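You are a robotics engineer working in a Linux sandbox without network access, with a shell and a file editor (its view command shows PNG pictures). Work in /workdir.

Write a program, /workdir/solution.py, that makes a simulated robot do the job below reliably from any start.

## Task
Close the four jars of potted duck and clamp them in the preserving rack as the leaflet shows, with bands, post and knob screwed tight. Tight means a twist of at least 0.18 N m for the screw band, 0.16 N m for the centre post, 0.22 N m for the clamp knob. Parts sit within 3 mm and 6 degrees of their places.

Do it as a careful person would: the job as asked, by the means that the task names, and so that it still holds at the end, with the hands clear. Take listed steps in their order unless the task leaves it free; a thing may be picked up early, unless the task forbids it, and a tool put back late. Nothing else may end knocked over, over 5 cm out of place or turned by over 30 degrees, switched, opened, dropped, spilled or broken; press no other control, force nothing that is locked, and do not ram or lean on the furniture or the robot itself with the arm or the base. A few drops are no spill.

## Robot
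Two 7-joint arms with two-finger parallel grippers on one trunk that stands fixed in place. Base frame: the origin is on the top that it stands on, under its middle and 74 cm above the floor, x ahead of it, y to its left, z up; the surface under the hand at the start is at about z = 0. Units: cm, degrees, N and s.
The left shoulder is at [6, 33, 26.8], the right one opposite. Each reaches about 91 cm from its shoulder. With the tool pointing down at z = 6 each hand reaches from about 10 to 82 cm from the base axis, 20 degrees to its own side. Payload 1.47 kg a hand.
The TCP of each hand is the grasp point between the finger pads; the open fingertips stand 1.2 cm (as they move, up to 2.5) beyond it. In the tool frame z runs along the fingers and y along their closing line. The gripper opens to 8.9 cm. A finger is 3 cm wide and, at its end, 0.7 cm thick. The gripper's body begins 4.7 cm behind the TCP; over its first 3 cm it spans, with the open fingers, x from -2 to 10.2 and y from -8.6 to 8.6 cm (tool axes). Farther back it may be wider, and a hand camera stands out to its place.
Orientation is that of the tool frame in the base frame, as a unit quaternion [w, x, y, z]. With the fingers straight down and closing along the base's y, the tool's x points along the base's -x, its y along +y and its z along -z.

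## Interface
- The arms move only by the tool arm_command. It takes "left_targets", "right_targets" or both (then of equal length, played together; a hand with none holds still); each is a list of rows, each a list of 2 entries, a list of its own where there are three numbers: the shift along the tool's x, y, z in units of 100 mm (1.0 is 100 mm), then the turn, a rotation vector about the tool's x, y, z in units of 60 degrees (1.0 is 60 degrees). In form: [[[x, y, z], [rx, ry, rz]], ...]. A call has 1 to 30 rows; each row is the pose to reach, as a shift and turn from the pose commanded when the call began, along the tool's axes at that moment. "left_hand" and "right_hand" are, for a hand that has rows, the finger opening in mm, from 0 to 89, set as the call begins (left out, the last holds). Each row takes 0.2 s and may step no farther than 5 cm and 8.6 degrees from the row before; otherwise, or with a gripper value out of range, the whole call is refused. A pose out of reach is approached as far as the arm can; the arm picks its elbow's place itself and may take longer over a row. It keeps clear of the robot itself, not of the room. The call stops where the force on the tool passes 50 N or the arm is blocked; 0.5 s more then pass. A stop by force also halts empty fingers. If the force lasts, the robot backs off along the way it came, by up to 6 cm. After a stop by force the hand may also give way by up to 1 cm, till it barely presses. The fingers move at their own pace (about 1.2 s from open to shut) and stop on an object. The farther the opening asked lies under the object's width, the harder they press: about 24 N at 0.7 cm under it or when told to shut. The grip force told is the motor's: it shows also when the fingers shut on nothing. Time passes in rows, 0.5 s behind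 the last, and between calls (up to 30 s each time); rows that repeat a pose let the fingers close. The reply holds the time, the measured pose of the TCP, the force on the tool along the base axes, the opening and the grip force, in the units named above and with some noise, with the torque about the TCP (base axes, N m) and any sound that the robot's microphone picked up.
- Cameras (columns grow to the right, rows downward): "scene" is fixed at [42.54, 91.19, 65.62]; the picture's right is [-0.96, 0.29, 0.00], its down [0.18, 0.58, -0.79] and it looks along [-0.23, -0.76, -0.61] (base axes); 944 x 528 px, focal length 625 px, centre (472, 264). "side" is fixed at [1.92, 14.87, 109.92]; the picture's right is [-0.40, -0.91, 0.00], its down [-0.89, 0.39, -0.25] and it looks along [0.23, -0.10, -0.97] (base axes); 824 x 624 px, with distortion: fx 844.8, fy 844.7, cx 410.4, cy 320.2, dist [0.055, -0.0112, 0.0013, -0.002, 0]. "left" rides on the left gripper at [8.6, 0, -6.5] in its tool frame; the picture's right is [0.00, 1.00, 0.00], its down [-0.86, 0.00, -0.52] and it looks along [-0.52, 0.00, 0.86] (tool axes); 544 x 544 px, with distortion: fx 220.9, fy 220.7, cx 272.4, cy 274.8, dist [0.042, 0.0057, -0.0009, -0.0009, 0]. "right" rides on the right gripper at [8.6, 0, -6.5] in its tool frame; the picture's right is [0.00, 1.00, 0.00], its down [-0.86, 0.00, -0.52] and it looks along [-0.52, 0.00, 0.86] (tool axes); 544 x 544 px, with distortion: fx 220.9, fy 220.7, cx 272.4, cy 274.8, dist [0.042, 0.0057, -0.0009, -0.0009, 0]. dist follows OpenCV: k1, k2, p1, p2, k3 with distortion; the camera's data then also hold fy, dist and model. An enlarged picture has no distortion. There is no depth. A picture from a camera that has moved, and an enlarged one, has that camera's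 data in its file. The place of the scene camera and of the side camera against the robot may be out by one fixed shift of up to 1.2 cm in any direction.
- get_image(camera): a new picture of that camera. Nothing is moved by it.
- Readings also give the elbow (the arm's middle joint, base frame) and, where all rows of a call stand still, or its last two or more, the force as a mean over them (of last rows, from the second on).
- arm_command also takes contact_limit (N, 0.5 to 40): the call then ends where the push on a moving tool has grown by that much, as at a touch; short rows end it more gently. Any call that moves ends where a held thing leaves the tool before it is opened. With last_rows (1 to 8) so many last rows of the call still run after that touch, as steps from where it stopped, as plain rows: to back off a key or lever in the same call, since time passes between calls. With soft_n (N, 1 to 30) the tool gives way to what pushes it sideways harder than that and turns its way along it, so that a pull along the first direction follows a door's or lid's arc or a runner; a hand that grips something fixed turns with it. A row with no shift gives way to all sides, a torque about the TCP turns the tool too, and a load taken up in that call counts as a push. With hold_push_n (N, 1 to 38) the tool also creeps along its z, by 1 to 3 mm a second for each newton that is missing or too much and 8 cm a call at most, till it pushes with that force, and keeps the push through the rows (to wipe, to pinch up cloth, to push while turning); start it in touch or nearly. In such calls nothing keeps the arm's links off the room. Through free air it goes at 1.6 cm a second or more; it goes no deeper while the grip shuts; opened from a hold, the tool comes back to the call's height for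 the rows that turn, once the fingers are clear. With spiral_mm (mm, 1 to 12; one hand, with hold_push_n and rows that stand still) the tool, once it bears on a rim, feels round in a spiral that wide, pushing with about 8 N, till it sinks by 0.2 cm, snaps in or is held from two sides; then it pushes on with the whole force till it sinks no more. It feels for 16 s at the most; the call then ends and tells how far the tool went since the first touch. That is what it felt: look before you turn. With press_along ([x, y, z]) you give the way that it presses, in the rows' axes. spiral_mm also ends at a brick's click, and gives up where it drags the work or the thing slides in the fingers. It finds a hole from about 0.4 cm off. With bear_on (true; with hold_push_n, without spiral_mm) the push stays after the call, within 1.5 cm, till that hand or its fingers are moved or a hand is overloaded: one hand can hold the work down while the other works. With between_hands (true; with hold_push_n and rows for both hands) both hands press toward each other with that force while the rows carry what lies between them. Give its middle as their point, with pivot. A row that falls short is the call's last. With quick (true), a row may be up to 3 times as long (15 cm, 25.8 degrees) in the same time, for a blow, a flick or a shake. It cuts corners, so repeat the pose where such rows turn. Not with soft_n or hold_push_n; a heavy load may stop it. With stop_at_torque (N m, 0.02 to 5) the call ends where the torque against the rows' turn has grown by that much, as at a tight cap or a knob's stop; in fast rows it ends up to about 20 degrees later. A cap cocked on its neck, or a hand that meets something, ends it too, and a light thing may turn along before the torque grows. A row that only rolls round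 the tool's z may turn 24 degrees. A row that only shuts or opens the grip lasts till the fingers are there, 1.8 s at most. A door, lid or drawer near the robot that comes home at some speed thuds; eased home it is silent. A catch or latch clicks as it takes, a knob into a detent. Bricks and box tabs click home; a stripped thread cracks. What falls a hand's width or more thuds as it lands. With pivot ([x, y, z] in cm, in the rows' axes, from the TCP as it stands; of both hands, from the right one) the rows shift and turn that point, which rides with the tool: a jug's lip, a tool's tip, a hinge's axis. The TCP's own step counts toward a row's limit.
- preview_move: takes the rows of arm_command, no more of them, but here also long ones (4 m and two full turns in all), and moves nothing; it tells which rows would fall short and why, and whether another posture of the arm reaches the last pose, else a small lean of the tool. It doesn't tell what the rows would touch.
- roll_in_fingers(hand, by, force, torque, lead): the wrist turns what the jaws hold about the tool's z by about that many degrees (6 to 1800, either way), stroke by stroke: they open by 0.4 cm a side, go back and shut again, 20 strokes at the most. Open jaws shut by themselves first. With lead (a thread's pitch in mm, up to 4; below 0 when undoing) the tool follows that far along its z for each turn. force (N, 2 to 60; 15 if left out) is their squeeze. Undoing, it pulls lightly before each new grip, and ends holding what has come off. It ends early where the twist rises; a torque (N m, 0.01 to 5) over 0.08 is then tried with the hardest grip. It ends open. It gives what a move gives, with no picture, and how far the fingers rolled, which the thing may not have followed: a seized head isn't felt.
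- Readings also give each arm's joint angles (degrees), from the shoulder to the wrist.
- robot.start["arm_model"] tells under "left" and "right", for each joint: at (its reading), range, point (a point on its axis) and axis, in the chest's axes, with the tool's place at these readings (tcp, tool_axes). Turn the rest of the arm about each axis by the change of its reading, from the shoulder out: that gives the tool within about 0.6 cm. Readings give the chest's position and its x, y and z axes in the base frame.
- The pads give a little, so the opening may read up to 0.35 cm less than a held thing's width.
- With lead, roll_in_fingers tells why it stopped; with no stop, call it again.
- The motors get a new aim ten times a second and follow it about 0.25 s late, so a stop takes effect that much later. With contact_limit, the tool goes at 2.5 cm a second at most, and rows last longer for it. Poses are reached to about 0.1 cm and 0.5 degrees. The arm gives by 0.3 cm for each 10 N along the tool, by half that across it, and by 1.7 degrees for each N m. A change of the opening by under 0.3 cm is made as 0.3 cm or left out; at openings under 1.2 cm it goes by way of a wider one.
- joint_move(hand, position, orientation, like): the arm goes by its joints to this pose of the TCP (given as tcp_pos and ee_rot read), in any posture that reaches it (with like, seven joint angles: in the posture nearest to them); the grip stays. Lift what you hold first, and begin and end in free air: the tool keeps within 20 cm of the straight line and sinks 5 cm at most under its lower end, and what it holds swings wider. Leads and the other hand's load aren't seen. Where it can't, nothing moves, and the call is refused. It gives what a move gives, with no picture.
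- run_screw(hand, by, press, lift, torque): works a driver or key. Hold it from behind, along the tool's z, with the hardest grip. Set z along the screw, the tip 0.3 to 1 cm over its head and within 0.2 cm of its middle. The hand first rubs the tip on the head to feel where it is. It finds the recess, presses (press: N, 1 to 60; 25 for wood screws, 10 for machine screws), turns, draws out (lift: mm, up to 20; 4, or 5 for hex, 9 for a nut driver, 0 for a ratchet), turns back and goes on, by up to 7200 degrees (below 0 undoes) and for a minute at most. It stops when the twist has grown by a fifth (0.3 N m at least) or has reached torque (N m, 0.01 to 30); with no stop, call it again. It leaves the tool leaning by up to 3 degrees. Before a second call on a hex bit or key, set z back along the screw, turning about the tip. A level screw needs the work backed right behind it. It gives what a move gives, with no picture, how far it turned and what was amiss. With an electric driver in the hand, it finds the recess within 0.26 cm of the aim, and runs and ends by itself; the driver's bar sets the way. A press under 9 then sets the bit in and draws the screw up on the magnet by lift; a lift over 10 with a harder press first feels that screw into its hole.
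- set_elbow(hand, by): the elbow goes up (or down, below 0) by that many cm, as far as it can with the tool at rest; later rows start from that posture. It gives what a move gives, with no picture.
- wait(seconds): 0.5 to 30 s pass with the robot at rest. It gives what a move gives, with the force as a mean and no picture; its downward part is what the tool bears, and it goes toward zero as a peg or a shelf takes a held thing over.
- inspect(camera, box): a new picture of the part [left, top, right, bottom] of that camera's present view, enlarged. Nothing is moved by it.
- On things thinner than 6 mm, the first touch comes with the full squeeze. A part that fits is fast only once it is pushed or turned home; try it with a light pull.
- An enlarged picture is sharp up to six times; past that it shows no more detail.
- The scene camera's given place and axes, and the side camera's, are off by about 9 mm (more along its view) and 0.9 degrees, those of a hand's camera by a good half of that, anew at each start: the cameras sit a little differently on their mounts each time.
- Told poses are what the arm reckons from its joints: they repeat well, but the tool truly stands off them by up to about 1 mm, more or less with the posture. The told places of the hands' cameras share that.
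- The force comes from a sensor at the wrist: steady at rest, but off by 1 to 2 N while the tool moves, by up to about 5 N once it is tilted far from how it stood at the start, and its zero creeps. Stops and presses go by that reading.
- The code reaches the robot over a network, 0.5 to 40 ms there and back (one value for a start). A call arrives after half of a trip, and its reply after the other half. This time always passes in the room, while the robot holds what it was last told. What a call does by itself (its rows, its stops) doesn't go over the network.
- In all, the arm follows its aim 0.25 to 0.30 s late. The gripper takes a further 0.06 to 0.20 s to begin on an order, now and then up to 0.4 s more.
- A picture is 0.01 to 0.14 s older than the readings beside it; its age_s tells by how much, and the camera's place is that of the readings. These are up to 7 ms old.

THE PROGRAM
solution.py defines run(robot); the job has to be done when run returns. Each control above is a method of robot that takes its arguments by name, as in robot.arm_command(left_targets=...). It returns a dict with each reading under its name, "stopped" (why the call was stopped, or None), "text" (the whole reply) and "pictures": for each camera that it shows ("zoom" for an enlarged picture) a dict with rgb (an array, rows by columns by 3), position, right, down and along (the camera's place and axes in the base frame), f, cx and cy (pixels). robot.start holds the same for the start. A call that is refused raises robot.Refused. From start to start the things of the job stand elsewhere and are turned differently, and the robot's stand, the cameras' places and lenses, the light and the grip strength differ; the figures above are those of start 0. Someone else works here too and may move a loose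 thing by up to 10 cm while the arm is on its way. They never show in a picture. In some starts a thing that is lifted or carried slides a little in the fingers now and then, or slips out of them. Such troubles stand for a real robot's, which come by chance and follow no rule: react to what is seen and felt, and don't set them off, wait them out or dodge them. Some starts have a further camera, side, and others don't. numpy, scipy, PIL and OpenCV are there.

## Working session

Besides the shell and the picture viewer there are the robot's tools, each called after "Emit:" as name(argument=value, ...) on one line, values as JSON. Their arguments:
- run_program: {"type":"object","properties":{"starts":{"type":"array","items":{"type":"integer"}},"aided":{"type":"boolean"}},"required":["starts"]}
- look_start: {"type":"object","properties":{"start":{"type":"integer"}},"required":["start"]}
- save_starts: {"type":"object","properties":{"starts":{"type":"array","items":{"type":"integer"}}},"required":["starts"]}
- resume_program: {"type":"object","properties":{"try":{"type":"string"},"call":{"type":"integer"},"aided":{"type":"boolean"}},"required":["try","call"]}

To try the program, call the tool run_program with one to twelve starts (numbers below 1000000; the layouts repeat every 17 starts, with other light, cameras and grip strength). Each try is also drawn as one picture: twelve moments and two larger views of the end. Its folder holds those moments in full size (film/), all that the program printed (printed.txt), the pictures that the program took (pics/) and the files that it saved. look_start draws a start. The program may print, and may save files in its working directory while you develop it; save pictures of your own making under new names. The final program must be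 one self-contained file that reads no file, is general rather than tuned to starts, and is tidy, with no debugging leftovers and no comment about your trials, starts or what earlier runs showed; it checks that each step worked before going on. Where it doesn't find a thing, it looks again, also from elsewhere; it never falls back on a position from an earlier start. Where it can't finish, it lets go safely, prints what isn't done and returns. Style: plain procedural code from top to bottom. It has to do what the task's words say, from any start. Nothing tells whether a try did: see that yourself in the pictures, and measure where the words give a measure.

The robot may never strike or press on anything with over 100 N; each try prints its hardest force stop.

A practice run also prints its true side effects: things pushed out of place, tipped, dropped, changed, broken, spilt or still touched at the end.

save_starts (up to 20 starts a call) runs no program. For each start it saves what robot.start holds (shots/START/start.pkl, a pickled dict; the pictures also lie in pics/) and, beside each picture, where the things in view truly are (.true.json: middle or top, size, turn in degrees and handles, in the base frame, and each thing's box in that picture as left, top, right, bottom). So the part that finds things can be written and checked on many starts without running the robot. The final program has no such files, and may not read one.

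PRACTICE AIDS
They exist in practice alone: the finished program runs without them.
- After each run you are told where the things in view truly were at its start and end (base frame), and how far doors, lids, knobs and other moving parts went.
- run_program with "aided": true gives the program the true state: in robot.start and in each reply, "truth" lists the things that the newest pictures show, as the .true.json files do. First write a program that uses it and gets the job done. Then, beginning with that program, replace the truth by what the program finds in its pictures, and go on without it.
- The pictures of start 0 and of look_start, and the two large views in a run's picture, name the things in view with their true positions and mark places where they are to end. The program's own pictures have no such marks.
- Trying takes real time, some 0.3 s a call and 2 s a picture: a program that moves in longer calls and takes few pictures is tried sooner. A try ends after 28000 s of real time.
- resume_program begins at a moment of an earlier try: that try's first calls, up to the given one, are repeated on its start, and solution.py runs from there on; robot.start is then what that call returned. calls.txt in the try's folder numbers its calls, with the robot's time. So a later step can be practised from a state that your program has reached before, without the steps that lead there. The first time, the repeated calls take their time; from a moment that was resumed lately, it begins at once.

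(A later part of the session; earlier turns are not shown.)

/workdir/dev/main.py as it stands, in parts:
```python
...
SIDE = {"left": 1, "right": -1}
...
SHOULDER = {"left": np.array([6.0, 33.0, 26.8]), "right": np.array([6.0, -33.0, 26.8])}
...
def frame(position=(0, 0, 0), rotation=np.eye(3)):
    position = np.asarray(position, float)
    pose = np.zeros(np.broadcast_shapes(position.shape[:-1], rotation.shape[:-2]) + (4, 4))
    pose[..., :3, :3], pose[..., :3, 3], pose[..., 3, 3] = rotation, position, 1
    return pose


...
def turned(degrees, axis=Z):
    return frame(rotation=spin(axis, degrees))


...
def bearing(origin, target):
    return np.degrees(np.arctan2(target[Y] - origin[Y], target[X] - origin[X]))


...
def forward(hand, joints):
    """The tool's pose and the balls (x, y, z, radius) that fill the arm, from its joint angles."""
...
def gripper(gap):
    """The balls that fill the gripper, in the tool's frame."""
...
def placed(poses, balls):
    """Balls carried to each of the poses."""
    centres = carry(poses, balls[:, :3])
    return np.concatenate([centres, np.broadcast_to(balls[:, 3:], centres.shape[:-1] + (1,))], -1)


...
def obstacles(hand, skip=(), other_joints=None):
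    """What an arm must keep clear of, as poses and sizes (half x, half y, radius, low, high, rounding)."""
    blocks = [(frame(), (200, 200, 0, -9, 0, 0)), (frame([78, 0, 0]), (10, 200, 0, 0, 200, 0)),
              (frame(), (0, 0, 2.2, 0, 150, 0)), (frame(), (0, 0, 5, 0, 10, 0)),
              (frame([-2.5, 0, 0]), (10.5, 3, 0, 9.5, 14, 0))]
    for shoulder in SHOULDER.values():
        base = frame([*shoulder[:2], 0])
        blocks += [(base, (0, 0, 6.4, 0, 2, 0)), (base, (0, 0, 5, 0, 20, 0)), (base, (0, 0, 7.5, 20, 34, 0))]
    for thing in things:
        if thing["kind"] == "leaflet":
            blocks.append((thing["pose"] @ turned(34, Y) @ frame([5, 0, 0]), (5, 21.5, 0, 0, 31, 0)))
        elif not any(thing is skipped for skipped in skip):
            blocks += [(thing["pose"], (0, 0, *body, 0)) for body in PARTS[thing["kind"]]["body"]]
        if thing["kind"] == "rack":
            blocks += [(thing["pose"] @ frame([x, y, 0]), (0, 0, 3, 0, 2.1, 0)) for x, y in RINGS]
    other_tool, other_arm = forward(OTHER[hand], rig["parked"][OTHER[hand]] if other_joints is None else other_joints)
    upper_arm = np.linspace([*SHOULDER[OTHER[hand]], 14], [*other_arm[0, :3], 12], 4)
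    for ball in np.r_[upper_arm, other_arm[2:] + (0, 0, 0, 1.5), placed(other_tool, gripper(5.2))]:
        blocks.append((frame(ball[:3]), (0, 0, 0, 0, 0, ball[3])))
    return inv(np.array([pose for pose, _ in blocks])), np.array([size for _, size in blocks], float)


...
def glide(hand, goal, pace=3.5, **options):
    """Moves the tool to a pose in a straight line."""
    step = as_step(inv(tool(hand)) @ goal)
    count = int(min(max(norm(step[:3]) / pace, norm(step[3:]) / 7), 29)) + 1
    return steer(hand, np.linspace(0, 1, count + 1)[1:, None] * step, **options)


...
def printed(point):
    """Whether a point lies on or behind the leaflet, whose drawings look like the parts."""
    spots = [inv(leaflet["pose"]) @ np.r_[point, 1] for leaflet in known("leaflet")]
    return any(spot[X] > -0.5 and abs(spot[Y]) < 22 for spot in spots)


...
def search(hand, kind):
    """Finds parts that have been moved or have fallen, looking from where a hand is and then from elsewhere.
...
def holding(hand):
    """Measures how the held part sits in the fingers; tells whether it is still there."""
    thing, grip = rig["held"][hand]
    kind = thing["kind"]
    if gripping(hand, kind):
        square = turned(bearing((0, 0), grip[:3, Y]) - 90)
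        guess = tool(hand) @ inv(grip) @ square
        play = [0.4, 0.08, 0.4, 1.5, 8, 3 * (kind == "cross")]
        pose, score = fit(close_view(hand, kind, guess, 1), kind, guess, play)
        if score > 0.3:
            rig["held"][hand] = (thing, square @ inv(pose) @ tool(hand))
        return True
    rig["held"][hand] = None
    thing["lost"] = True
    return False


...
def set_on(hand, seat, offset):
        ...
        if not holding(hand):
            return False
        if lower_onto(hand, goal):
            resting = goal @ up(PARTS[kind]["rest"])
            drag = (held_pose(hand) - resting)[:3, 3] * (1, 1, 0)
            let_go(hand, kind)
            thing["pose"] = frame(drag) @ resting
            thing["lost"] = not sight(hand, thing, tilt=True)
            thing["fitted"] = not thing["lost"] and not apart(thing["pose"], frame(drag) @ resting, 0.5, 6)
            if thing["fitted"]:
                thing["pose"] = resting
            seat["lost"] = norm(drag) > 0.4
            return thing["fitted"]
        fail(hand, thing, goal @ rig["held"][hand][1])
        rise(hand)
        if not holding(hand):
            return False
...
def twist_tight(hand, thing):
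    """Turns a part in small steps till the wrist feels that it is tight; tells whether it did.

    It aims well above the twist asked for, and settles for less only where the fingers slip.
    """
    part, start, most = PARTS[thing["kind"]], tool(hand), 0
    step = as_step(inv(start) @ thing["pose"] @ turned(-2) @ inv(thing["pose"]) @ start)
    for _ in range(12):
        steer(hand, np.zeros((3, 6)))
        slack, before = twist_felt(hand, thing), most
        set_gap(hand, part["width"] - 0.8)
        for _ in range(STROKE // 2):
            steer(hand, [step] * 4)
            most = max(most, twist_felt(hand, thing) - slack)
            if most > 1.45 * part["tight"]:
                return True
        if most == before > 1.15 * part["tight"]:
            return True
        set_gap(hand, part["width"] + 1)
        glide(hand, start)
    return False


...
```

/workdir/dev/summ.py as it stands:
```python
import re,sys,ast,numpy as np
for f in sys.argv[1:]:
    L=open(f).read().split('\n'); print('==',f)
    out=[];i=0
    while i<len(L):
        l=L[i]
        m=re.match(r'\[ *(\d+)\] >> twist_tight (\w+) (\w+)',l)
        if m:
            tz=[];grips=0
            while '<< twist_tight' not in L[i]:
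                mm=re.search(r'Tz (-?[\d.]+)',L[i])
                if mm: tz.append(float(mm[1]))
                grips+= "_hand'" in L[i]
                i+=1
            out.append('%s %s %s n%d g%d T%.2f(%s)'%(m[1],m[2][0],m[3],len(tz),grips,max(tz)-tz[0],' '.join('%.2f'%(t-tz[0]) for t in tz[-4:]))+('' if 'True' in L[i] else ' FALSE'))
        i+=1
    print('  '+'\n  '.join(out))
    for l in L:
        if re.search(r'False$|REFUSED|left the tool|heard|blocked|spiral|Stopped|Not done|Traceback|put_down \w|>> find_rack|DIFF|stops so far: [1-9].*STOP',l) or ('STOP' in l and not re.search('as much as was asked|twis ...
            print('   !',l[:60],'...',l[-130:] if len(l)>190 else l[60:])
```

```bash
cd /workdir && for s in 131 133; do echo == $s; awk '/>> screw_home post/{f=1} f&&/<< screw_home/{exit} f' runs/031_start$s/printed.txt | grep -v "fit#" | sed -E 's/q \[[^]]*\]//' | awk '/roll_/{print substr($0,1,330); next} /_hand/{printf "\n%s | ", substr($0,1,42)} {match($0,/Tz -?[0-9.]+/); printf "%s ", substr($0,RSTART+3,RLENGTH-3)}'; echo; done; python dev/summ.py runs/031_start13[56]/printed.txt | cut -c1-220
```

```text
== 131
 -0.02 0.0 0.0 
[ 248] arm_c l {'left_hand': 41.0} [31.06, | 0.0 0.01 0.0 0.01 [ 323] roll_ l {'by': 1800, 'force': 15, 'torque': 0.192, 'lead': 1} [31.07, 36.07, 8.4]  gap 3.84 F [-0.2, 0.2, -0.1] Tz 0.0   fingers rolled: 1210.0 | strokes: 7
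[ 357] roll_ l {'by': 1800, 'force': 15, 'torque': 0.192, 'lead': 1} [31.0, 36.06, 8.26]  gap 3.87 F [0.1, 0.0, 0.1] Tz 0.0  STOP the twist at the wrist rose to the torque asked for fingers rolled: 213.0 | strokes: 4 | stopped: the twist at the wrist rose to the torque asked for
 0.0 
[ 359] arm_c l {'left_hand': 17.0} [31.0,  | -0.01 0.15 0.19 0.19 0.16 0.14 0.14 0.12 0.13 0.12 0.09 0.07 0.05 0.05 0.04 0.04 
[ 381] arm_c l {'left_hand': 35.0} [30.98, | -0.01 0.0 0.0 
[ 385] arm_c l {'left_hand': 17.0} [31.01, | -0.01 0.16 0.21 0.21 0.19 0.19 0.13 0.14 0.11 0.09 0.06 0.05 0.05 0.01 0.0 -0.02 
[ 406] arm_c l {'left_hand': 35.0} [31.05, | 0.0 0.0 0.0 
[ 410] arm_c l {'left_hand': 17.0} [30.97, | -0.02 0.02 0.19 0.21 0.15 0.17 0.17 0.16 0.14 0.13 0.13 0.08 0.05 0.08 0.04 0.04 
[ 432] arm_c l {'left_hand': 35.0} [30.94, | -0.01 0.0 0.0 
[ 436] arm_c l {'left_hand': 17.0} [30.95, | -0.02 0.02 0.18 0.18 0.18 0.14 0.14 0.11 0.12 0.11 0.07 0.05 0.06 0.04 0.0 -0.01   
[ 458] arm_c l {'left_hand': 37.0} [30.99, | 0.0 -0.01  
== 133
 0.0 0.0 0.02 0.02 
[ 246] arm_c r {'right_hand': 41.0} [35.39 | 0.02 0.02 0.02 0.01 [ 321] roll_ r {'by': 1800, 'force': 15, 'torque': 0.192, 'lead': 1} [35.48, 22.82, 8.53]  gap 3.85 F [0.4, 0.1, 0.2] Tz 0.02   fingers rolled: 1210.0 | strokes: 7
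[ 356] roll_ r {'by': 1800, 'force': 15, 'torque': 0.192, 'lead': 1} [35.48, 22.83, 8.37]  gap 3.88 F [0.2, 0.1, 0.3] Tz 0.02  STOP the twist at the wrist rose to the torque asked for fingers rolled: 218.0 | strokes: 4 | stopped: the twist at the wrist rose to the torque asked for
 0.02 
[ 359] arm_c r {'right_hand': 17.0} [35.47 | 0.01 0.16 0.21 0.19 0.18 0.17 0.17 0.16 0.14 0.11 0.09 0.08 0.05 0.06 0.02 0.01 
[ 380] arm_c r {'right_hand': 35.0} [35.49 | 0.02 0.02 0.02 
[ 384] arm_c r {'right_hand': 17.0} [35.47 | 0.0 0.18 0.22 0.2 0.18 0.18 0.15 0.16 0.13 0.13 0.09 0.09 0.07 0.05 0.02 0.03 
[ 404] arm_c r {'right_hand': 35.0} [35.49 | 0.03 0.02 0.02 
[ 408] arm_c r {'right_hand': 17.0} [35.48 | 0.0 0.13 0.23 0.2 0.18 0.17 0.15 0.15 0.13 0.14 0.09 0.08 0.08 0.05 0.03 0.02 
[ 429] arm_c r {'right_hand': 35.0} [35.48 | 0.02 0.02 0.02 
[ 433] arm_c r {'right_hand': 17.0} [35.49 | 0.0 0.05 0.22 0.21 0.2 0.17 0.16 0.15 0.13 0.11 0.1 0.09 0.08 0.07 0.03 0.01   
[ 455] arm_c r {'right_hand': 37.0} [35.49 | 0.02 0.02  
== runs/031_start135/printed.txt
  353 r post n36 g3 T0.23(0.07 0.02 0.02 0.02)
  1363 r band n5 g1 T0.33(-0.03 0.18 0.11 0.33)
  1416 r band n4 g1 T0.32(0.00 -0.01 0.19 0.32)
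  1472 l band n4 g1 T0.35(0.00 -0.04 0.09 0.35)
  1519 l band n4 g1 T0.29(0.00 0.07 0.25 0.29)
  1793 l knob n17 g1 T0.35(0.29 0.29 0.31 0.35)
   ! [   4] joint r  [28.01, -74.04, 36.0] q [-66, -2, 4, 98, 0,  ... 85, 0] gap 8.89 F [0.0, 0.0, -0.1] Tz 0.01  DIFF 17  
   ! [  15] joint r  [27.99, -74.06, 35.99] q [-66, -2, 4, 98, 0, ...  85, 0] gap 8.89 F [0.0, 0.2, -0.1] Tz 0.01  DIFF 17  
   ! [  21] joint r  [27.99, -74.06, 35.99] q [-66, -2, 4, 98, 0, ...  85, 0] gap 8.89 F [0.0, 0.2, 0.1] Tz 0.01  DIFF 17  
   ! [  28] joint r  [27.99, -74.06, 35.99] q [-66, -2, 4, 98, 0, ...  85, 0] gap 8.89 F [-0.1, 0.1, 0.0] Tz 0.0  DIFF 17  
   ! [  33] joint r  [27.99, -74.05, 35.99] q [-66, -2, 4, 98, 0, ...  85, 0] gap 8.89 F [-0.1, 0.2, -0.1] Tz 0.01  DIFF 17  
   ! [  40] joint r  [27.99, -74.06, 36.0] q [-66, -2, 4, 98, 0,  ... 85, 0] gap 8.89 F [0.1, 0.3, -0.1] Tz 0.0  DIFF 17  
   ! [ 683] << pick_up False ... 
   ! [1170] joint l  [35.8, -15.96, 25.43] q [59, 25, -1, 78, 1,  ... s now the measured one heard: thud | stopped (left hand): the held thing left the tool; the commanded pose is now the measured one
   ! [1170] << set_on False ... 
== runs/031_start136/printed.txt
  359 r post n4 g1 T0.26(0.00 -0.02 0.19 0.26)
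  1221 r band n4 g1 T0.38(0.00 0.00 0.17 0.38)
  1270 r band n4 g1 T0.39(0.00 0.04 0.16 0.39)
  1327 l band n4 g1 T0.44(0.00 -0.06 0.20 0.44)
  1375 l band n4 g1 T0.41(0.00 -0.03 0.15 0.41)
  1658 l knob n33 g3 T0.35(0.26 0.26 0.24 0.35)
```

```bash
cd /workdir && for p in "132 1436" "134 1460" "135 1170"; do set -- $p; echo == $1; n=$(grep -n "<< set_on False" runs/031_start$1/printed.txt | head -1 | cut -d: -f1); sed -n "$((n-22)),$((n+14))p" runs/031_start$1/printed.txt | sed -E 's/q \[[^]]*\]//' | cut -c1-210; done
```

```text
== 132
[1412] arm_c l {'contact_limit': 5} [43.84, -10.97, 3.99]  gap 5.01 F [-0.2, 0.3, 0.1] Tz -0.02   
[1414] arm_c l {'left_hand': 26.0} [43.84, -10.97, 3.99]  gap 3.39 F [-0.4, 0.5, 0.6] Tz -0.02   
[1415] arm_c l  [43.8, -10.91, 6.02]  gap 3.39 F [0.3, 0.2, -2.0] Tz -0.02   
[1417] arm_c l  [43.84, -10.9, 22.01]  gap 3.36 F [-0.2, 0.2, -1.9] Tz -0.01   
[1417]   fit#271 cross [ 43.74 -10.81  18.46] lean 1.1 score 0.62 delta [-0.12  0.04 -0.45  0.44  0.1  -4.74] 
[1417] << pick_up True
[1417] >> set_on left
[1418] joint r  [27.98, -74.01, 36.01]  gap 7.2 F [-1.4, 0.8, 0.3] Tz 0.0   
[1422] joint l  [34.11, 13.63, 22.03]  gap 3.36 F [0.0, 0.1, -1.8] Tz -0.02   
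[1422]   fit#272 cross [34.12 13.7  18.38] lean 1.0 score 0.65 delta [ 0.11 -0.08 -0.1  -0.75  0.58 -7.54] 
[1422]   fit#273 post [34.18 13.58  0.6 ] lean 0.0 score 0.77 delta [-0.04 -0.03  0.    0.    0.    0.  ] 
[1425] arm_c l {'contact_limit': 6} [34.19, 13.57, 16.68]  gap 3.36 F [-0.1, 0.2, -1.7] Tz 0.0   
[1425]   fit#274 cross [34.17 13.62 13.05] lean 0.3 score 0.66 delta [-0.03 -0.01  0.02 -0.09  0.07 -7.67] 
[1425] >> lower_onto left goal [34.18 13.58  8.74]
[1426] arm_c l {'contact_limit': 5} [34.2, 13.54, 15.7]  gap 3.36 F [-0.2, 0.3, -1.9] Tz -0.01   
[1427] arm_c l {'contact_limit': 5} [34.19, 13.56, 15.72]  gap 3.36 F [0.0, 0.4, -1.7] Tz -0.01   
[1434] arm_c l {'contact_limit': 4} [34.17, 13.54, 12.45]  gap 3.36 F [-0.1, -0.2, -2.2] Tz -0.01  STOP stopped in row 30 (left hand): the force on the tool changed by as much as was asked; the commanded pose n
[1434] << lower_onto True
[1435] arm_c l {'left_hand': 46.0} [34.18, 13.54, 12.46]  gap 4.65 F [-0.1, 0.0, -0.3] Tz -0.01   
[1436] arm_c l  [34.28, 13.58, 15.1]  gap 4.65 F [-0.2, 0.3, -0.1] Tz -0.02   
[1436]   fit#275 cross [34.25 13.58  8.79] lean 1.7 score 0.63 delta [-0.09  0.    0.04 -1.49  0.85 12.47] 
[1436]   fit#276 cross [34.25 13.58  8.79] lean 1.7 score 0.63 delta [-0.09  0.    0.04 -1.49  0.85 12.47] 
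[1436] << set_on False
[1436] >> pick_up right cross [34.25 13.58  8.79] lean 1.7 pitch 0
[1438] arm_c l  [34.22, 13.59, 21.96]  gap 4.65 F [0.2, 0.0, -0.2] Tz -0.02   
[1441] joint l  [28.07, 73.95, 36.0]  gap 4.65 F [0.1, 0.3, 0.0] Tz -0.01   
[1444] joint r  [31.03, -30.31, 32.04]  gap 7.2 F [-1.5, 0.5, 0.4] Tz -0.01   
[1446] joint r  [34.24, 13.38, 22.01]  gap 7.2 F [-1.5, 0.7, 0.5] Tz -0.02   
[1448] arm_c r {'right_hand': 50.0} [34.15, 13.46, 22.01]  gap 5.01 F [-1.5, 0.7, 0.5] Tz -0.02   
[1448]   fit#277 cross [34.3  13.59  8.83] lean 1.7 score 0.86 delta [-0.05 -0.01  0.05 -0.    0.    0.02] 
[1452] arm_c r {'contact_limit': 6} [34.22, 13.43, 14.52]  gap 5.01 F [-1.7, 0.6, 0.6] Tz -0.01   
[1452]   fit#278 cross [34.28 13.54  8.79] lean 0.6 score 0.75 delta [ 0.02  0.05 -0.04  1.74 -0.57  0.36] 
[1452]   fit#279 cross [34.28 13.54  8.79] lean 0.6 score 0.75 delta [-0.01  0.01 -0.04  0.35  0.44  0.35] 
[1454] arm_c r {'contact_limit': 6} [34.31, 13.53, 14.59]  gap 5.01 F [-1.5, 0.6, 0.5] Tz -0.01   
[1456] arm_c r {'contact_limit': 5} [34.2, 13.56, 11.86]  gap 5.01 F [-1.7, 0.8, 0.4] Tz -0.01   
[1458] arm_c r {'right_hand': 26.0} [34.21, 13.56, 11.85]  gap 3.39 F [-1.6, 0.6, 0.6] Tz 0.04   
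[1460] arm_c r  [34.19, 13.58, 13.85]  gap 3.39 F [-1.9, 0.6, -1.5] Tz -0.01   
== 134
[1435] arm_c l {'contact_limit': 5} [43.9, -2.04, 3.98]  gap 5.0 F [0.4, -0.6, 0.0] Tz 0.03   
[1437] arm_c l {'left_hand': 26.0} [43.9, -2.04, 3.98]  gap 3.4 F [0.2, -0.5, 0.7] Tz 0.03   
[1439] arm_c l  [43.92, -2.02, 6.02]  gap 3.4 F [0.8, -0.3, -1.9] Tz 0.02   
[1440] arm_c l  [43.86, -2.03, 21.97]  gap 3.4 F [0.9, -0.2, -1.8] Tz 0.01   
[1440]   fit#302 cross [43.85 -2.02 18.71] lean 0.4 score 0.68 delta [ 0.01 -0.   -0.17 -0.42 -0.47  1.8 ] 
[1440] << pick_up True
[1440] >> set_on left
[1442] joint r  [28.0, -73.99, 35.97]  gap 7.21 F [0.5, -0.8, 0.5] Tz 0.0   
[1445] joint l  [34.05, 20.85, 22.0]  gap 3.35 F [0.8, -0.4, -1.9] Tz 0.02   
[1445]   fit#303 cross [34.07 20.96 18.65] lean 0.2 score 0.70 delta [-0.09 -0.01 -0.09  0.06  0.06  5.9 ] 
[1445]   fit#304 post [34.12 20.79  0.61] lean 0.0 score 0.78 delta [ 0.02 -0.03  0.    0.    0.   -0.  ] 
[1449] arm_c l {'contact_limit': 6} [34.12, 20.66, 16.46]  gap 3.35 F [0.5, -0.4, -1.9] Tz 0.02   
[1449]   fit#305 cross [34.12 20.79 13.11] lean 0.7 score 0.68 delta [-0.03 -0.04  0.    0.39  0.44  6.26] 
[1449] >> lower_onto left goal [34.12 20.79  8.75]
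[1450] arm_c l {'contact_limit': 5} [34.11, 20.63, 15.42]  gap 3.35 F [0.6, -0.2, -1.9] Tz 0.02   
[1451] arm_c l {'contact_limit': 5} [34.13, 20.66, 15.37]  gap 3.35 F [0.5, -0.5, -1.9] Tz 0.02   
[1457] arm_c l {'contact_limit': 4} [34.16, 20.68, 12.17]  gap 3.35 F [0.8, -0.4, -2.0] Tz 0.01  STOP stopped in row 30 (left hand): the force on the tool changed by as much as was asked; the commanded pose now
[1457] << lower_onto True
[1459] arm_c l {'left_hand': 46.0} [34.17, 20.68, 12.18]  gap 4.64 F [0.8, -0.5, -0.1] Tz 0.01   
[1460] arm_c l  [34.11, 20.69, 14.86]  gap 4.64 F [0.7, -0.4, 0.1] Tz 0.01   
[1460]   fit#306 cross [34.2  20.79  8.85] lean 0.4 score 0.70 delta [-0.06  0.01  0.1  -0.31  0.31 -8.03] 
[1460]   fit#307 cross [34.2  20.79  8.85] lean 0.4 score 0.70 delta [-0.06  0.01  0.1  -0.31  0.31 -8.03] 
[1460] << set_on False
[1460] >> pick_up left cross [34.2  20.79  8.85] lean 0.4 pitch 0
[1461] joint r  [28.0, -73.99, 35.97]  gap 7.21 F [0.6, -0.9, 0.4] Tz 0.0   
[1462] arm_c l  [34.13, 20.72, 22.02]  gap 4.64 F [0.9, -0.5, -0.1] Tz 0.01   
[1467] joint l  [34.16, 20.76, 21.97]  gap 4.64 F [0.7, -0.3, 0.1] Tz 0.02   
[1468] arm_c l {'left_hand': 50.0} [34.17, 20.76, 21.97]  gap 5.04 F [0.6, -0.4, 0.1] Tz 0.01   
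[1468]   fit#308 cross [34.18 20.78  8.76] lean 0.4 score 0.87 delta [ 0.02  0.01 -0.09 -0.   -0.   -0.16] 
[1472] arm_c l {'contact_limit': 6} [34.09, 20.7, 14.52]  gap 5.04 F [0.7, -0.5, 0.2] Tz 0.02   
[1472]   fit#309 cross [34.23 20.77  8.77] lean 1.2 score 0.73 delta [-0.05  0.    0.01  0.76 -1.36  0.12] 
[1472]   fit#310 cross [34.23 20.77  8.77] lean 1.2 score 0.73 delta [-0.06 -0.01  0.01  0.43 -1.07  0.12] 
[1473] arm_c l {'contact_limit': 6} [34.41, 20.84, 14.54]  gap 5.04 F [0.7, -0.4, 0.1] Tz 0.01   
[1476] arm_c l {'contact_limit': 5} [34.29, 20.79, 11.82]  gap 5.04 F [0.7, -0.3, -0.1] Tz 0.02   
[1477] arm_c l {'left_hand': 26.0} [34.28, 20.79, 11.82]  gap 3.4 F [0.7, -0.4, 0.1] Tz 0.01   
[1479] arm_c l  [34.24, 20.79, 13.86]  gap 3.4 F [0.5, -0.1, -2.0] Tz 0.0   
[1480] arm_c l  [34.31, 20.77, 22.02]  gap 3.4 F [0.9, -0.5, -1.8] Tz 0.01   
== 135
[1136] << run_down 
[1136] >> install band
[1136] >> pick_up left band [ 27.37 -23.13   0.95] lean 19.9 pitch 10
[1141] arm_c r  [30.4, 16.51, 22.04]  gap 6.4 F [-0.2, 0.5, -0.9] Tz -0.01   
[1144] joint r  [29.12, -28.72, 32.0]  gap 6.4 F [0.1, 0.5, -1.0] Tz -0.02   
[1146] joint r  [28.11, -73.86, 36.04]  gap 6.4 F [0.1, 0.8, -1.2] Tz -0.02   
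[1149] joint l  [27.78, 24.76, 31.94]  gap 6.32 F [-1.2, 1.3, 0.2] Tz 0.01   
[1151] joint l  [27.5, -24.44, 22.0]  gap 6.32 F [-1.0, 1.1, 0.3] Tz -0.02   
[1152] arm_c l {'left_hand': 67.0} [27.52, -24.42, 22.0]  gap 6.71 F [-1.0, 1.1, 0.4] Tz -0.02   
[1152]   fit#240 band [ 27.26 -23.07   0.96] lean 19.9 score 0.89 delta [-0.11  0.06 -0.02 -0.   -0.   -0.  ] 
[1159] arm_c l {'contact_limit': 6} [27.43, -24.35, 6.76]  gap 6.71 F [-1.2, 1.0, 0.3] Tz -0.03   
[1159]   fit#241 band [ 27.22 -23.09   0.94] lean 20.5 score 0.91 delta [-0.04 -0.02 -0.01  0.66  0.6  -0.  ] 
[1159]   fit#242 band [ 27.22 -23.08   0.94] lean 20.6 score 0.89 delta [-0.03  0.7   0.11 20.61  0.37  0.  ] 
[1160] arm_c l {'contact_limit': 6} [27.44, -24.37, 6.77]  gap 6.71 F [-0.9, 1.1, 0.2] Tz -0.01   
[1163] arm_c l {'contact_limit': 5} [27.3, -23.79, 3.48]  gap 6.71 F [-1.3, 0.9, 0.2] Tz -0.03   
[1165] arm_c l {'left_hand': 43.0} [27.32, -23.77, 3.47]  gap 5.12 F [-1.2, 0.9, 0.2] Tz -0.01   
[1167] arm_c l  [27.35, -23.8, 5.45]  gap 5.12 F [-1.2, 1.3, 0.1] Tz -0.03   
[1168] arm_c l  [27.36, -23.88, 22.04]  gap 5.12 F [-1.2, 1.0, 0.1] Tz -0.03   
[1168]   fit#243 band [ 27.27 -23.16  19.5 ] lean 21.0 score 0.80 delta [-0.    0.01  0.01 -0.45 -0.4   0.  ] 
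[1168] << pick_up True
[1168] >> set_on left
[1170] joint l  [35.8, -15.96, 25.43]  gap 4.24 F [4.9, 4.6, 3.0] Tz 0.09  DIFF 69 STOP stopped (left hand): the held thing left the tool; the commanded pose is now the measured one heard: thud | stopped (left 
[1170] << set_on False
[1170] >> search left band
[1171] arm_c l  [34.69, -16.56, 28.45]  gap 4.24 F [-1.4, 1.5, 0.0] Tz 0.0   
[1171]   fit#244 band [26.06  2.02  3.04] lean 179.6 score 0.84 delta [ 0.1   0.14  0.08  2.02 -1.5   0.  ] 
[1171]   fit#245 band [26.06  2.02  3.04] lean 179.6 score 0.84 delta [ 0.06  0.06  0.07 -0.26 -0.33 -0.  ] 
[1171]   fit#246 band [35.01 17.54  1.28] lean 36.0 score 0.36 delta [-0.16  0.33 -0.38 -0.53  8.09  0.  ] 
[1171]   fit#247 band [35.2 19.3  2. ] lean 19.5 score 0.40 delta [ 0.05  0.62  0.59 19.34  2.54  0.  ] 
[1171]   fit#248 band [26.6   0.62  2.37] lean 94.4 score 0.62 delta [ 0.28  0.02  0.33 -0.36  0.37 -0.  ] 
[1171]   fit#249 band [26.61  0.59  2.4 ] lean 94.3 score 0.61 delta [ 0.13  0.02  0.29 -0.57  4.33  0.  ] 
[1171]   fit#250 band [26.14  1.89  1.08] lean 1.1 score 0.66 delta [-0.05  0.15 -0.15 -0.47 -0.65 -0.  ] 
[1171]   fit#251 band [26.13  1.92  1.06] lean 1.1 score 0.66 delta [-0.04  0.17 -0.18 -0.49 -1.01 -0.  ] 
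[1171]   fit#252 band [ 7.81 -3.16  3.49] lean 131.1 score 0.40 delta [ 0.11  0.56 -0.03  0.07  1.16 -0.  ] 
[1171]   fit#253 band [ 7.58 -3.4   4.1 ] lean 131.1 score 0.26 delta [-1.9   0.43  0.19  3.74 40.97 -0.  ] 
[1171] FINDS left band ['[26.06  2.02  1.99] lean 180 0.91 ', '[26.12  1.93  2.11] lean 1 0.66 ']
[1171] << search 
```

```bash
cd /workdir && for s in 126 127 128 130 131 134 135; do echo == $s; for n in $(grep -n "<< pick_up False" runs/031_start$s/printed.txt | cut -d: -f1); do sed -n "$((n-4)),$((n))p" runs/031_start$s/printed.txt | sed -E 's/q \[[^]]*\]//' | cut -c1-170; sed -n "$((n)),$((n+60))p" runs/031_start$s/printed.txt | grep -m2 "FINDS\|>> pick_up" | cut -c1-170; done; done
```

```text
== 126
[ 773]   fit#190 band [ 33.17 -11.52   0.83] lean 0.9 score 0.81 delta [-0.12  0.05  0.18 -0.    0.    0.  ] 
[ 780] arm_c l {'contact_limit': 6} [33.2, -11.6, 6.71]  gap 6.72 F [-0.3, -0.5, 0.7] Tz 0.01   
[ 780]   fit#191 band [ 33.09 -11.94   0.59] lean 7.1 score 0.05 delta [-0.07 -0.42 -0.23 -3.06  6.3   0.  ] 
[ 780]   fit#192 band [ 33.07 -11.89   0.61] lean 7.5 score 0.05 delta [-0.12 -0.34 -0.22 -1.26  7.38  0.  ] 
[ 780] << pick_up False
[ 783] FINDS left band ['[ 39.51 -19.16   2.01] lean 3 0.91 ']
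[ 783] >> pick_up left band [ 39.51 -19.11   0.96] lean 3.2 pitch 0
== 127
[ 541] arm_c l {'contact_limit': 5} [24.98, 39.83, 6.22]  gap 6.8 F [-0.5, 0.1, 0.2] Tz 0.02   
[ 543] arm_c l {'left_hand': 44.0} [24.99, 39.83, 6.23]  gap 5.21 F [-0.6, 0.2, 0.7] Tz 0.01   
[ 544] arm_c l  [24.97, 39.87, 8.23]  gap 5.21 F [-0.4, -0.1, -1.9] Tz 0.0   
[ 545] arm_c l  [25.03, 39.89, 20.4]  gap 4.39 F [-0.9, 0.0, 0.4] Tz 0.02  STOP stopped in row 4 (left hand): the held thing left the tool; the commanded pose is now the 
[ 545] << pick_up False
[ 546] FINDS left jar ['[24.01 39.61  4.53] lean 0 0.86 ', '[23.99 39.59  2.86] lean 180 0.84 ']
[ 546] >> pick_up left jar [24.   39.6   0.93] lean 0.3 pitch 20
== 128
[ 590]   fit#179 jar [42.43 34.39  0.94] lean 0.3 score 0.82 delta [-0.13  0.02 -0.12 -0.   -0.    0.  ] 
[ 596] arm_c l {'contact_limit': 6} [42.38, 34.41, 11.88]  gap 6.79 F [-0.6, -0.6, 0.0] Tz 0.0   
[ 596]   fit#180 jar [40.99 34.67  1.3 ] lean 17.3 score 0.02 delta [-1.44  0.27  0.37  2.39 17.23 -0.  ] 
[ 596]   fit#181 jar [40.93 34.66  1.36] lean 17.6 score 0.02 delta [-1.49  0.29  0.42  2.7  17.38  0.  ] 
[ 596] << pick_up False
[ 598] FINDS left jar ['[39.02 25.78  4.53] lean 0 0.87 ', '[38.99 25.55  3.  ] lean 175 0.81 ']
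[ 598] >> pick_up left jar [39.02 25.77  0.93] lean 0.2 pitch 0
== 130
[ 532]   fit#169 jar [22.35 35.38  0.91] lean 21.2 score 0.73 delta [-0.07  0.08  0.    0.    0.   -0.  ] 
[ 538] arm_c l {'contact_limit': 6} [23.51, 37.06, 11.67]  gap 6.79 F [-0.4, 1.1, 0.0] Tz 0.07   
[ 538]   fit#170 jar [23.61 35.35  1.29] lean 34.5 score 0.23 delta [  1.31  -0.03  -0.1    0.25 -13.43   0.  ] 
[ 538]   fit#171 jar [19.96 35.87  0.26] lean 1.7 score 0.21 delta [-0.3   0.32 -0.26  0.25  1.71 -0.  ] 
[ 538] << pick_up False
[ 541] FINDS left jar ['[17.64 39.42  3.67] lean 0 0.85 ', '[17.66 39.44  2.66] lean 175 0.57 ']
[ 541] >> pick_up left jar [17.64 39.44  0.07] lean 0.3 pitch 30
== 131
[ 521]   fit#137 jar [41.04 75.17  0.67] lean 14.1 score 0.83 delta [ 0.06  0.02 -0.16 -0.   -0.    0.  ] 
[ 526] arm_c l {'contact_limit': 6} [43.16, 76.15, 11.46]  gap 6.85 F [-0.2, -0.1, 0.3] Tz -0.01   
[ 526]   fit#138 jar [41.53 74.17  0.73] lean 13.2 score 0.02 delta [  0.46  -1.     0.18 -10.73  -6.26   0.  ] 
[ 526]   fit#139 jar [42.4  74.83  0.68] lean 5.7 score 0.02 delta [-0.05 -0.34  0.18 -5.63 -0.47  0.  ] 
[ 526] << pick_up False
[ 530] FINDS left jar ['[45.6  68.02  3.66] lean 0 0.85 ', '[45.64 68.02  1.81] lean 179 0.84 ']
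[ 530] >> pick_up left jar [38.93 66.46  1.01] lean 0.2 pitch 10
== 134
[ 633]   fit#187 lid [18.76  5.41  0.16] lean 1.5 score 0.83 delta [ 0.41 -0.06  0.42 -0.    0.   -0.  ] 
[ 640] arm_c r {'contact_limit': 6} [18.72, 5.6, 5.28]  gap 6.08 F [0.2, 0.0, -0.1] Tz 0.0   
[ 640]   fit#188 lid [18.66  5.45  0.2 ] lean 1.2 score 0.05 delta [-0.1   0.04  0.04  0.64  1.68 -0.  ] 
[ 640]   fit#189 lid [18.66  5.45  0.2 ] lean 1.1 score 0.05 delta [-0.08  0.01  0.04 -0.71  0.85 -0.  ] 
[ 640] << pick_up False
[ 644] FINDS right lid ['[21.22 14.18  0.7 ] lean 0 0.88 ']
[ 644] >> pick_up right lid [21.22 14.17  0.05] lean 0.3 pitch 0
== 135
[ 675]   fit#171 lid [11.62  4.77  0.32] lean 24.7 score 0.60 delta [ 0.09  0.08 -0.49 -0.    0.    0.  ] 
[ 683] arm_c r {'contact_limit': 6} [13.26, 5.99, 4.97]  gap 6.03 F [0.1, 0.9, -0.2] Tz 0.04   
[ 683]   fit#172 lid [11.54  4.9   0.02] lean 0.0 score 0.80 delta [  0.02   0.21  -0.26  14.7  -19.88  -0.  ] 
[ 683]   fit#173 lid [11.54  4.9   0.02] lean 0.1 score 0.84 delta [-0.52 -0.19 -0.18  0.09  0.03  0.  ] 
[ 683] << pick_up False
[ 683] >> pick_up left lid [ 21.1  -11.88   0.41] lean 5.2 pitch 10
[ 740] >> pick_up right lid [11.54  4.9   0.02] lean 0.1 pitch 10
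```

```bash
cd /workdir && cat > dev/t_after.py <<'E'
import re,sys,glob,numpy as np,collections
D=collections.defaultdict(list)
for f in sorted(glob.glob('runs/02[348]_*/printed.txt')+glob.glob('runs/03[1-9]_*/printed.txt')):
    L=open(f).read().split('\n')
    for i,l in enumerate(L):
        if '<< set_on' in l and 'fit#' in L[i-1] and 'fit#' in L[i-2]:
            c=[]
            for k in (1,2):
                m=re.search(r'fit#\d+ (\w+) .* lean ([\d.]+) score ([\d.]+) delta \[([^]]*)\]',L[i-k]); c.append((float(m[3]),m[1],float(m[2]),np.array(m[4].split(),float)))
            s,kind,lean,d=max(c,key=lambda e:e[0])
            D[kind].append((np.linalg.norm(d[:3]),np.linalg.norm(d[3:]),abs(d[5]),s,f[5:17]))
for k,v in D.items():
    a=np.array([e[:4] for e in v]); print(k,len(v),'shift',np.percentile(a[:,0],[50,90,100]).round(2),'angle',np.percentile(a[:,1],[50,90,97,100]).round(1),'score',np.percentile(a[:,3],[0,10,50]).round(2))
print([(e[4],e[2].round(1),e[1].round(1)) for e in D['cross'] if e[1]>2.5])
E
python dev/t_after.py
```

```text
post 39 shift [0.06 0.1  0.82] angle [0.2 0.3 0.6 1.2] score [0.66 0.74 0.78]
jar 146 shift [0.06 0.1  0.24] angle [0.2 0.4 0.5 0.8] score [0.52 0.68 0.8 ]
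lid 144 shift [0.06 0.1  0.27] angle [0.3 0.4 0.6 0.7] score [0.63 0.69 0.78]
band 144 shift [0.06 0.1  0.25] angle [0.3 0.6 0.7 1.2] score [0.8  0.83 0.86]
cross 38 shift [0.07 0.14 0.2 ] angle [ 1.1  2.1  7.4 12.6] score [0.62 0.63 0.67]
knob 36 shift [0.15 0.21 0.24] angle [0.4 0.7 1.  1.5] score [0.75 0.8  0.85]
[('031_start132', np.float64(12.5), np.float64(12.6)), ('031_start134', np.float64(8.0), np.float64(8.0))]
```

```bash
cd /workdir && python dev/summ.py runs/02[2-9]_*/printed.txt runs/03*/printed.txt 2>/dev/null | awk '/^==/{n=$2} / post n/{print n, $0}' | sed 's/runs.//; s/.printed.txt//' | awk '{print $1,$3,$5,$6,$7}' | sort -k5 | head -30; echo; python dev/summ.py runs/02[2-9]_*/printed.txt runs/03*/printed.txt 2>/dev/null | awk '/^==/{n=$2} / knob n/{print n, $0}' | sed 's/runs.//; s/.printed.txt//' | awk '{print $1,$3,$5,$6,$7}' | sort -k4 -r | head -16; head -5 runs/031_start131/calls.txt; grep -n "roll_in" runs/031_start131/calls.txt | head
```

```text
031_start131 l n74 g7 T0.21(0.06
031_start133 r n74 g7 T0.21(0.06
023_start105 r n36 g3 T0.23(0.06
031_start135 r n36 g3 T0.23(0.07
023_start101 r n3 g1 T0.24(0.00
023_start107 r n5 g1 T0.24(0.00
026_start7 l n23 g3 T0.24(0.00
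028_start117 l n5 g1 T0.24(0.00
031_start125 l n3 g1 T0.24(0.00
031_start127 l n4 g1 T0.24(0.00
031_start128 r n23 g3 T0.24(0.00
031_start129 r n3 g1 T0.24(0.00
023_start102 r n6 g1 T0.24(0.07
031_start130 r n6 g1 T0.24(0.17
023_start104 r n3 g1 T0.25(0.00
024_start108 l n4 g1 T0.25(0.00
026_start2 r n4 g1 T0.25(0.00
028_start121 r n4 g1 T0.25(0.00
026_start14 r n5 g1 T0.26(-0.03
023_start100 r n4 g1 T0.26(0.00
023_start106 r n4 g1 T0.26(0.00
024_start112 r n4 g1 T0.26(0.00
024_start113 r n4 g1 T0.26(0.00
025_start3 r n4 g1 T0.26(0.00
028_start120 r n4 g1 T0.26(0.00
028_start122 r n4 g1 T0.26(0.00
028_start124 r n4 g1 T0.26(0.00
031_start134 l n4 g1 T0.26(0.00
031_start136 r n4 g1 T0.26(0.00
024_start111 r n4 g1 T0.27(0.00

028_start120 Not 1 x knob
026_start11 r n91 g9 T0.34(0.32
023_start105 r n50 g5 T0.37(0.26
031_start130 r n42 g5 T0.31(-0.02
028_start123 r n32 g3 T0.36(0.25
026_start2 r n35 g3 T0.35(0.29
031_start136 l n33 g3 T0.35(0.26
023_start101 l n31 g3 T0.34(0.23
031_start131 l n31 g3 T0.34(0.11
023_start100 r n30 g3 T0.33(0.29
024_start109 l n33 g3 T0.33(0.27
023_start103 r n36 g3 T0.33(0.27
028_start121 r n30 g3 T0.33(0.26
023_start107 l n30 g3 T0.33(0.23
031_start126 l n24 g3 T0.33(0.00
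028_start119 l n36 g3 T0.32(0.29
1 2.3 s joint_move
2 4.5 s joint_move
3 6.4 s joint_move
4 8.4 s joint_move
5 8.4 s inspect
168:168 323.2 s roll_in_fingers
169:169 356.6 s roll_in_fingers
888:888 1736.7 s roll_in_fingers
889:889 1801.0 s roll_in_fingers
890:890 1840.4 s roll_in_fingers
```

```bash
cd /workdir && cat > dev/t_keep.py <<'E'
import re,sys,glob; sys.path.insert(0,'dev')
from main import *
np.set_printoptions(precision=1,suppress=True,linewidth=200)
rows=[]
for f in sorted(glob.glob('runs/02[3-9]_*/printed.txt')+glob.glob('runs/03*/printed.txt')):
    for l in open(f):
        m=re.match(r"\[ *\d+\] (arm_c|joint) ([lr]) .*?\[([-\d., ]+)\] q \[([^]]*)\] gap ([\d.]+)",l)
        if not m: continue
        p=np.array(m[3].split(','),float); hand='left' if m[2]=='l' else 'right'
        for b in SIDE:
            if norm(p[:2]-SHOULDER[b][:2])<17:
                q=np.array(m[4].split(','),float); pose,arm=forward(hand,q); pose[:3,3]=p
                balls=placed(pose,gripper(float(m[5])))
                d=norm(balls[:,:2]-SHOULDER[b][:2],axis=1)-balls[:,3]
                k=d.argmin(); fing=np.r_[0:7,13:20]
                rows.append((d.min(),d[fing].min(),norm(p[:2]-SHOULDER[b][:2]),p[2],balls[k,2],k,hand==b,"body" in l,f[5:17]))
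rows.sort()
seen=set()
for r in rows:
    key=(r[8],round(r[0]*2),r[7],round(r[3]/4))
    if key in seen or r[0]>9.5: continue
    seen.add(key); print('min %.1f fing %.1f tcp %.1f z %.1f ballz %.1f k %d own %s BODY %s %s'%r)
E
OMP_NUM_THREADS=1 python dev/t_keep.py | head -70
```

```text
min 7.6 fing 11.0 tcp 15.2 z 32.0 ballz 37.0 k 23 own True BODY False 023_start102
min 7.6 fing 11.0 tcp 15.2 z 32.0 ballz 37.0 k 23 own True BODY False 025_start0/p
min 7.7 fing 11.1 tcp 15.3 z 32.0 ballz 36.9 k 23 own True BODY False 031_start136
min 7.7 fing 7.7 tcp 12.1 z 22.0 ballz 20.8 k 14 own True BODY False 030_start2/p
min 7.8 fing 7.8 tcp 12.1 z 10.4 ballz 9.2 k 14 own True BODY True 030_start2/p
min 7.8 fing 7.8 tcp 12.1 z 22.0 ballz 20.7 k 14 own True BODY False 030_start2/p
min 7.8 fing 7.8 tcp 12.1 z 22.0 ballz 20.7 k 14 own True BODY False 030_start2/p
min 8.0 fing 8.0 tcp 12.5 z 4.3 ballz 3.8 k 2 own True BODY True 030_start2/p
min 8.3 fing 8.3 tcp 12.7 z 22.0 ballz 25.9 k 8 own True BODY False 030_start2/p
min 8.3 fing 8.3 tcp 12.8 z 5.4 ballz 6.1 k 2 own True BODY True 030_start2/p
min 8.3 fing 8.3 tcp 12.7 z 10.4 ballz 10.3 k 1 own True BODY True 030_start2/p
min 8.3 fing 8.3 tcp 12.7 z 22.0 ballz 21.9 k 1 own True BODY False 030_start2/p
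min 8.4 fing 9.8 tcp 14.6 z 37.2 ballz 54.1 k 30 own True BODY False 024_start114
min 8.6 fing 8.6 tcp 13.9 z 32.0 ballz 41.2 k 13 own True BODY False 026_start11/
min 8.9 fing 8.9 tcp 11.3 z 2.5 ballz 2.9 k 16 own True BODY True 027_start1/p
min 8.9 fing 8.9 tcp 11.3 z 2.4 ballz 2.8 k 2 own True BODY False 027_start1/p
min 9.0 fing 9.0 tcp 13.4 z 4.9 ballz 4.4 k 2 own True BODY False 030_start2/p
min 9.0 fing 9.0 tcp 13.4 z 22.0 ballz 21.5 k 2 own True BODY False 030_start2/p
min 9.1 fing 9.1 tcp 13.5 z 22.0 ballz 21.6 k 2 own True BODY False 030_start2/p
min 9.3 fing 9.3 tcp 11.3 z 2.4 ballz 2.9 k 2 own True BODY False 027_start1/p
min 9.3 fing 9.3 tcp 11.7 z 25.0 ballz 23.8 k 0 own True BODY False 024_start114
min 9.3 fing 9.3 tcp 11.8 z 25.0 ballz 23.7 k 0 own True BODY False 031_start131
min 9.3 fing 9.3 tcp 14.0 z 31.9 ballz 41.4 k 13 own True BODY False 023_start101
min 9.3 fing 9.3 tcp 13.8 z 21.9 ballz 22.4 k 2 own True BODY False 030_start2/p
min 9.3 fing 9.3 tcp 13.8 z 22.1 ballz 22.5 k 2 own True BODY False 030_start2/p
min 9.4 fing 9.4 tcp 13.8 z 5.0 ballz 5.5 k 2 own True BODY False 030_start2/p
min 9.4 fing 9.4 tcp 12.5 z 4.9 ballz 5.4 k 2 own True BODY False 030_start14/
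```

```bash
cd /workdir && (OMP_NUM_THREADS=1 python dev/t_plan.py $(seq 0 8) > /tmp/pa1.txt 2>&1 & OMP_NUM_THREADS=1 python dev/t_plan.py $(seq 9 16) > /tmp/pa2.txt 2>&1; wait) ; python - <<'E'
import re
p='/workdir/dev/main.py'; s=open(p).read()
def rep(a,b):
    global s
    assert s.count(a)==1,(s.count(a),a); s=s.replace(a,b)
rep('''    for shoulder in SHOULDER.values():
        base = frame([*shoulder[:2], 0])
        blocks += [(base, (0, 0, 6.4, 0, 2, 0)), (base, (0, 0, 5, 0, 20, 0)), (base, (0, 0, 7.5, 20, 34, 0))]
''','''    blocks += [(frame([*shoulder[:2], 0]), (0, 0, 8, 0, 34, 0)) for shoulder in SHOULDER.values()]
''')
rep('''        square = turned(bearing((0, 0), grip[:3, Y]) - 90)
''','''        across = bearing((0, 0), grip[:3, Y]) - 90
        square = turned(90 * round(across / 90) if kind == "cross" else across)
''')
rep("frame(drag) @ resting, 0.5, 6)","frame(drag) @ resting, 0.5, 4)")
rep('''        glide(hand, start)
    return False
''','''        glide(hand, start)
    return most > part["tight"]
''')
open(p,'w').write(s)
E
(OMP_NUM_THREADS=1 python dev/t_plan.py $(seq 0 8) > /tmp/pb1.txt 2>&1 & OMP_NUM_THREADS=1 python dev/t_plan.py $(seq 9 16) > /tmp/pb2.txt 2>&1; wait); cat /tmp/pa1.txt /tmp/pa2.txt | sed -E 's/ [0-9]+s;/;/g' | tr ';' '\n' > /tmp/pa; cat /tmp/pb1.txt /tmp/pb2.txt | sed -E 's/ [0-9]+s;/;/g' | tr ';' '\n' > /tmp/pb; wc -l /tmp/pa /tmp/pb; diff /tmp/pa /tmp/pb | head -70; grep -c INFEAS /tmp/pb
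```

```text
Still running in the background as job /tmp/bash_jobs.1000/895c4a20a30d (pid 6773).
```

```bash
cat /tmp/bash_jobs.1000/895c4a20a30d/stdout /tmp/bash_jobs.1000/895c4a20a30d/stderr | cut -c1-160
```

```text
  442 /tmp/pa
  442 /tmp/pb
  884 total
14c14
<   band[ 28.9 -21. ] l c3 p0
---
>   band[ 28.9 -21. ] l c4 p0
16c16
<   band[28.2 -1. ] r c3 p0
---
>   band[28.2 -1. ] r c4 p0
32c32
<   jar[23.4 53.3] l c4 p0
---
>   jar[23.4 53.3] l c4 p10
38c38
<   lid[  6.6 -18.8] r c12 p30
---
>   lid[  6.6 -18.8] r c13 p30
42,43c42,43
<   band[33.7 -4.1] r c3 p0
<  turn ['2', '2']
---
>   band[33.7 -4.1] r c4 p0
>  turn ['2', '3']
98c98
<   band[ 30.6 -32.2] r c5 p10
---
>   band[ 30.6 -32.2] r c6 p10
109c109
<   jar[32.  43.9] l c1 p0
---
>   jar[32.  43.9] l c2 p0
137c137
<   jar[28.4 46.6] l c3 p0
---
>   jar[28.4 46.6] l c4 p0
147c147
<  turn ['2', '3']
---
>  turn ['2', '4']
149c149
<  turn ['3', '2']
---
>  turn ['4', '2']
172,173d171
<   band[ 33.2 -29.4] l c3 p0
<  turn ['2', '2']
175a174,175
>   band[ 33.2 -29.4] l c4 p0
>  turn ['2', '2']
193c193
<   lid[11.4  0.9] r c10 p20
---
>   lid[11.4  0.9] l c10 p20
199c199
<  turn ['4', '2']
---
>  turn ['4', '3']
203c203
<  turn ['2', '2']
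---
>  turn ['2', '3']
226,227d225
<   band[ 33.2 -29.4] l c4 p0
<  turn ['2', '2']
228a227,228
>  turn ['2', '2']
>   band[ 33.2 -29.4] l c4 p0
243c243
<   lid[ 26.2 -26.6] l c5 p10
---
>   lid[ 26.2 -26.6] l c6 p10
0
```

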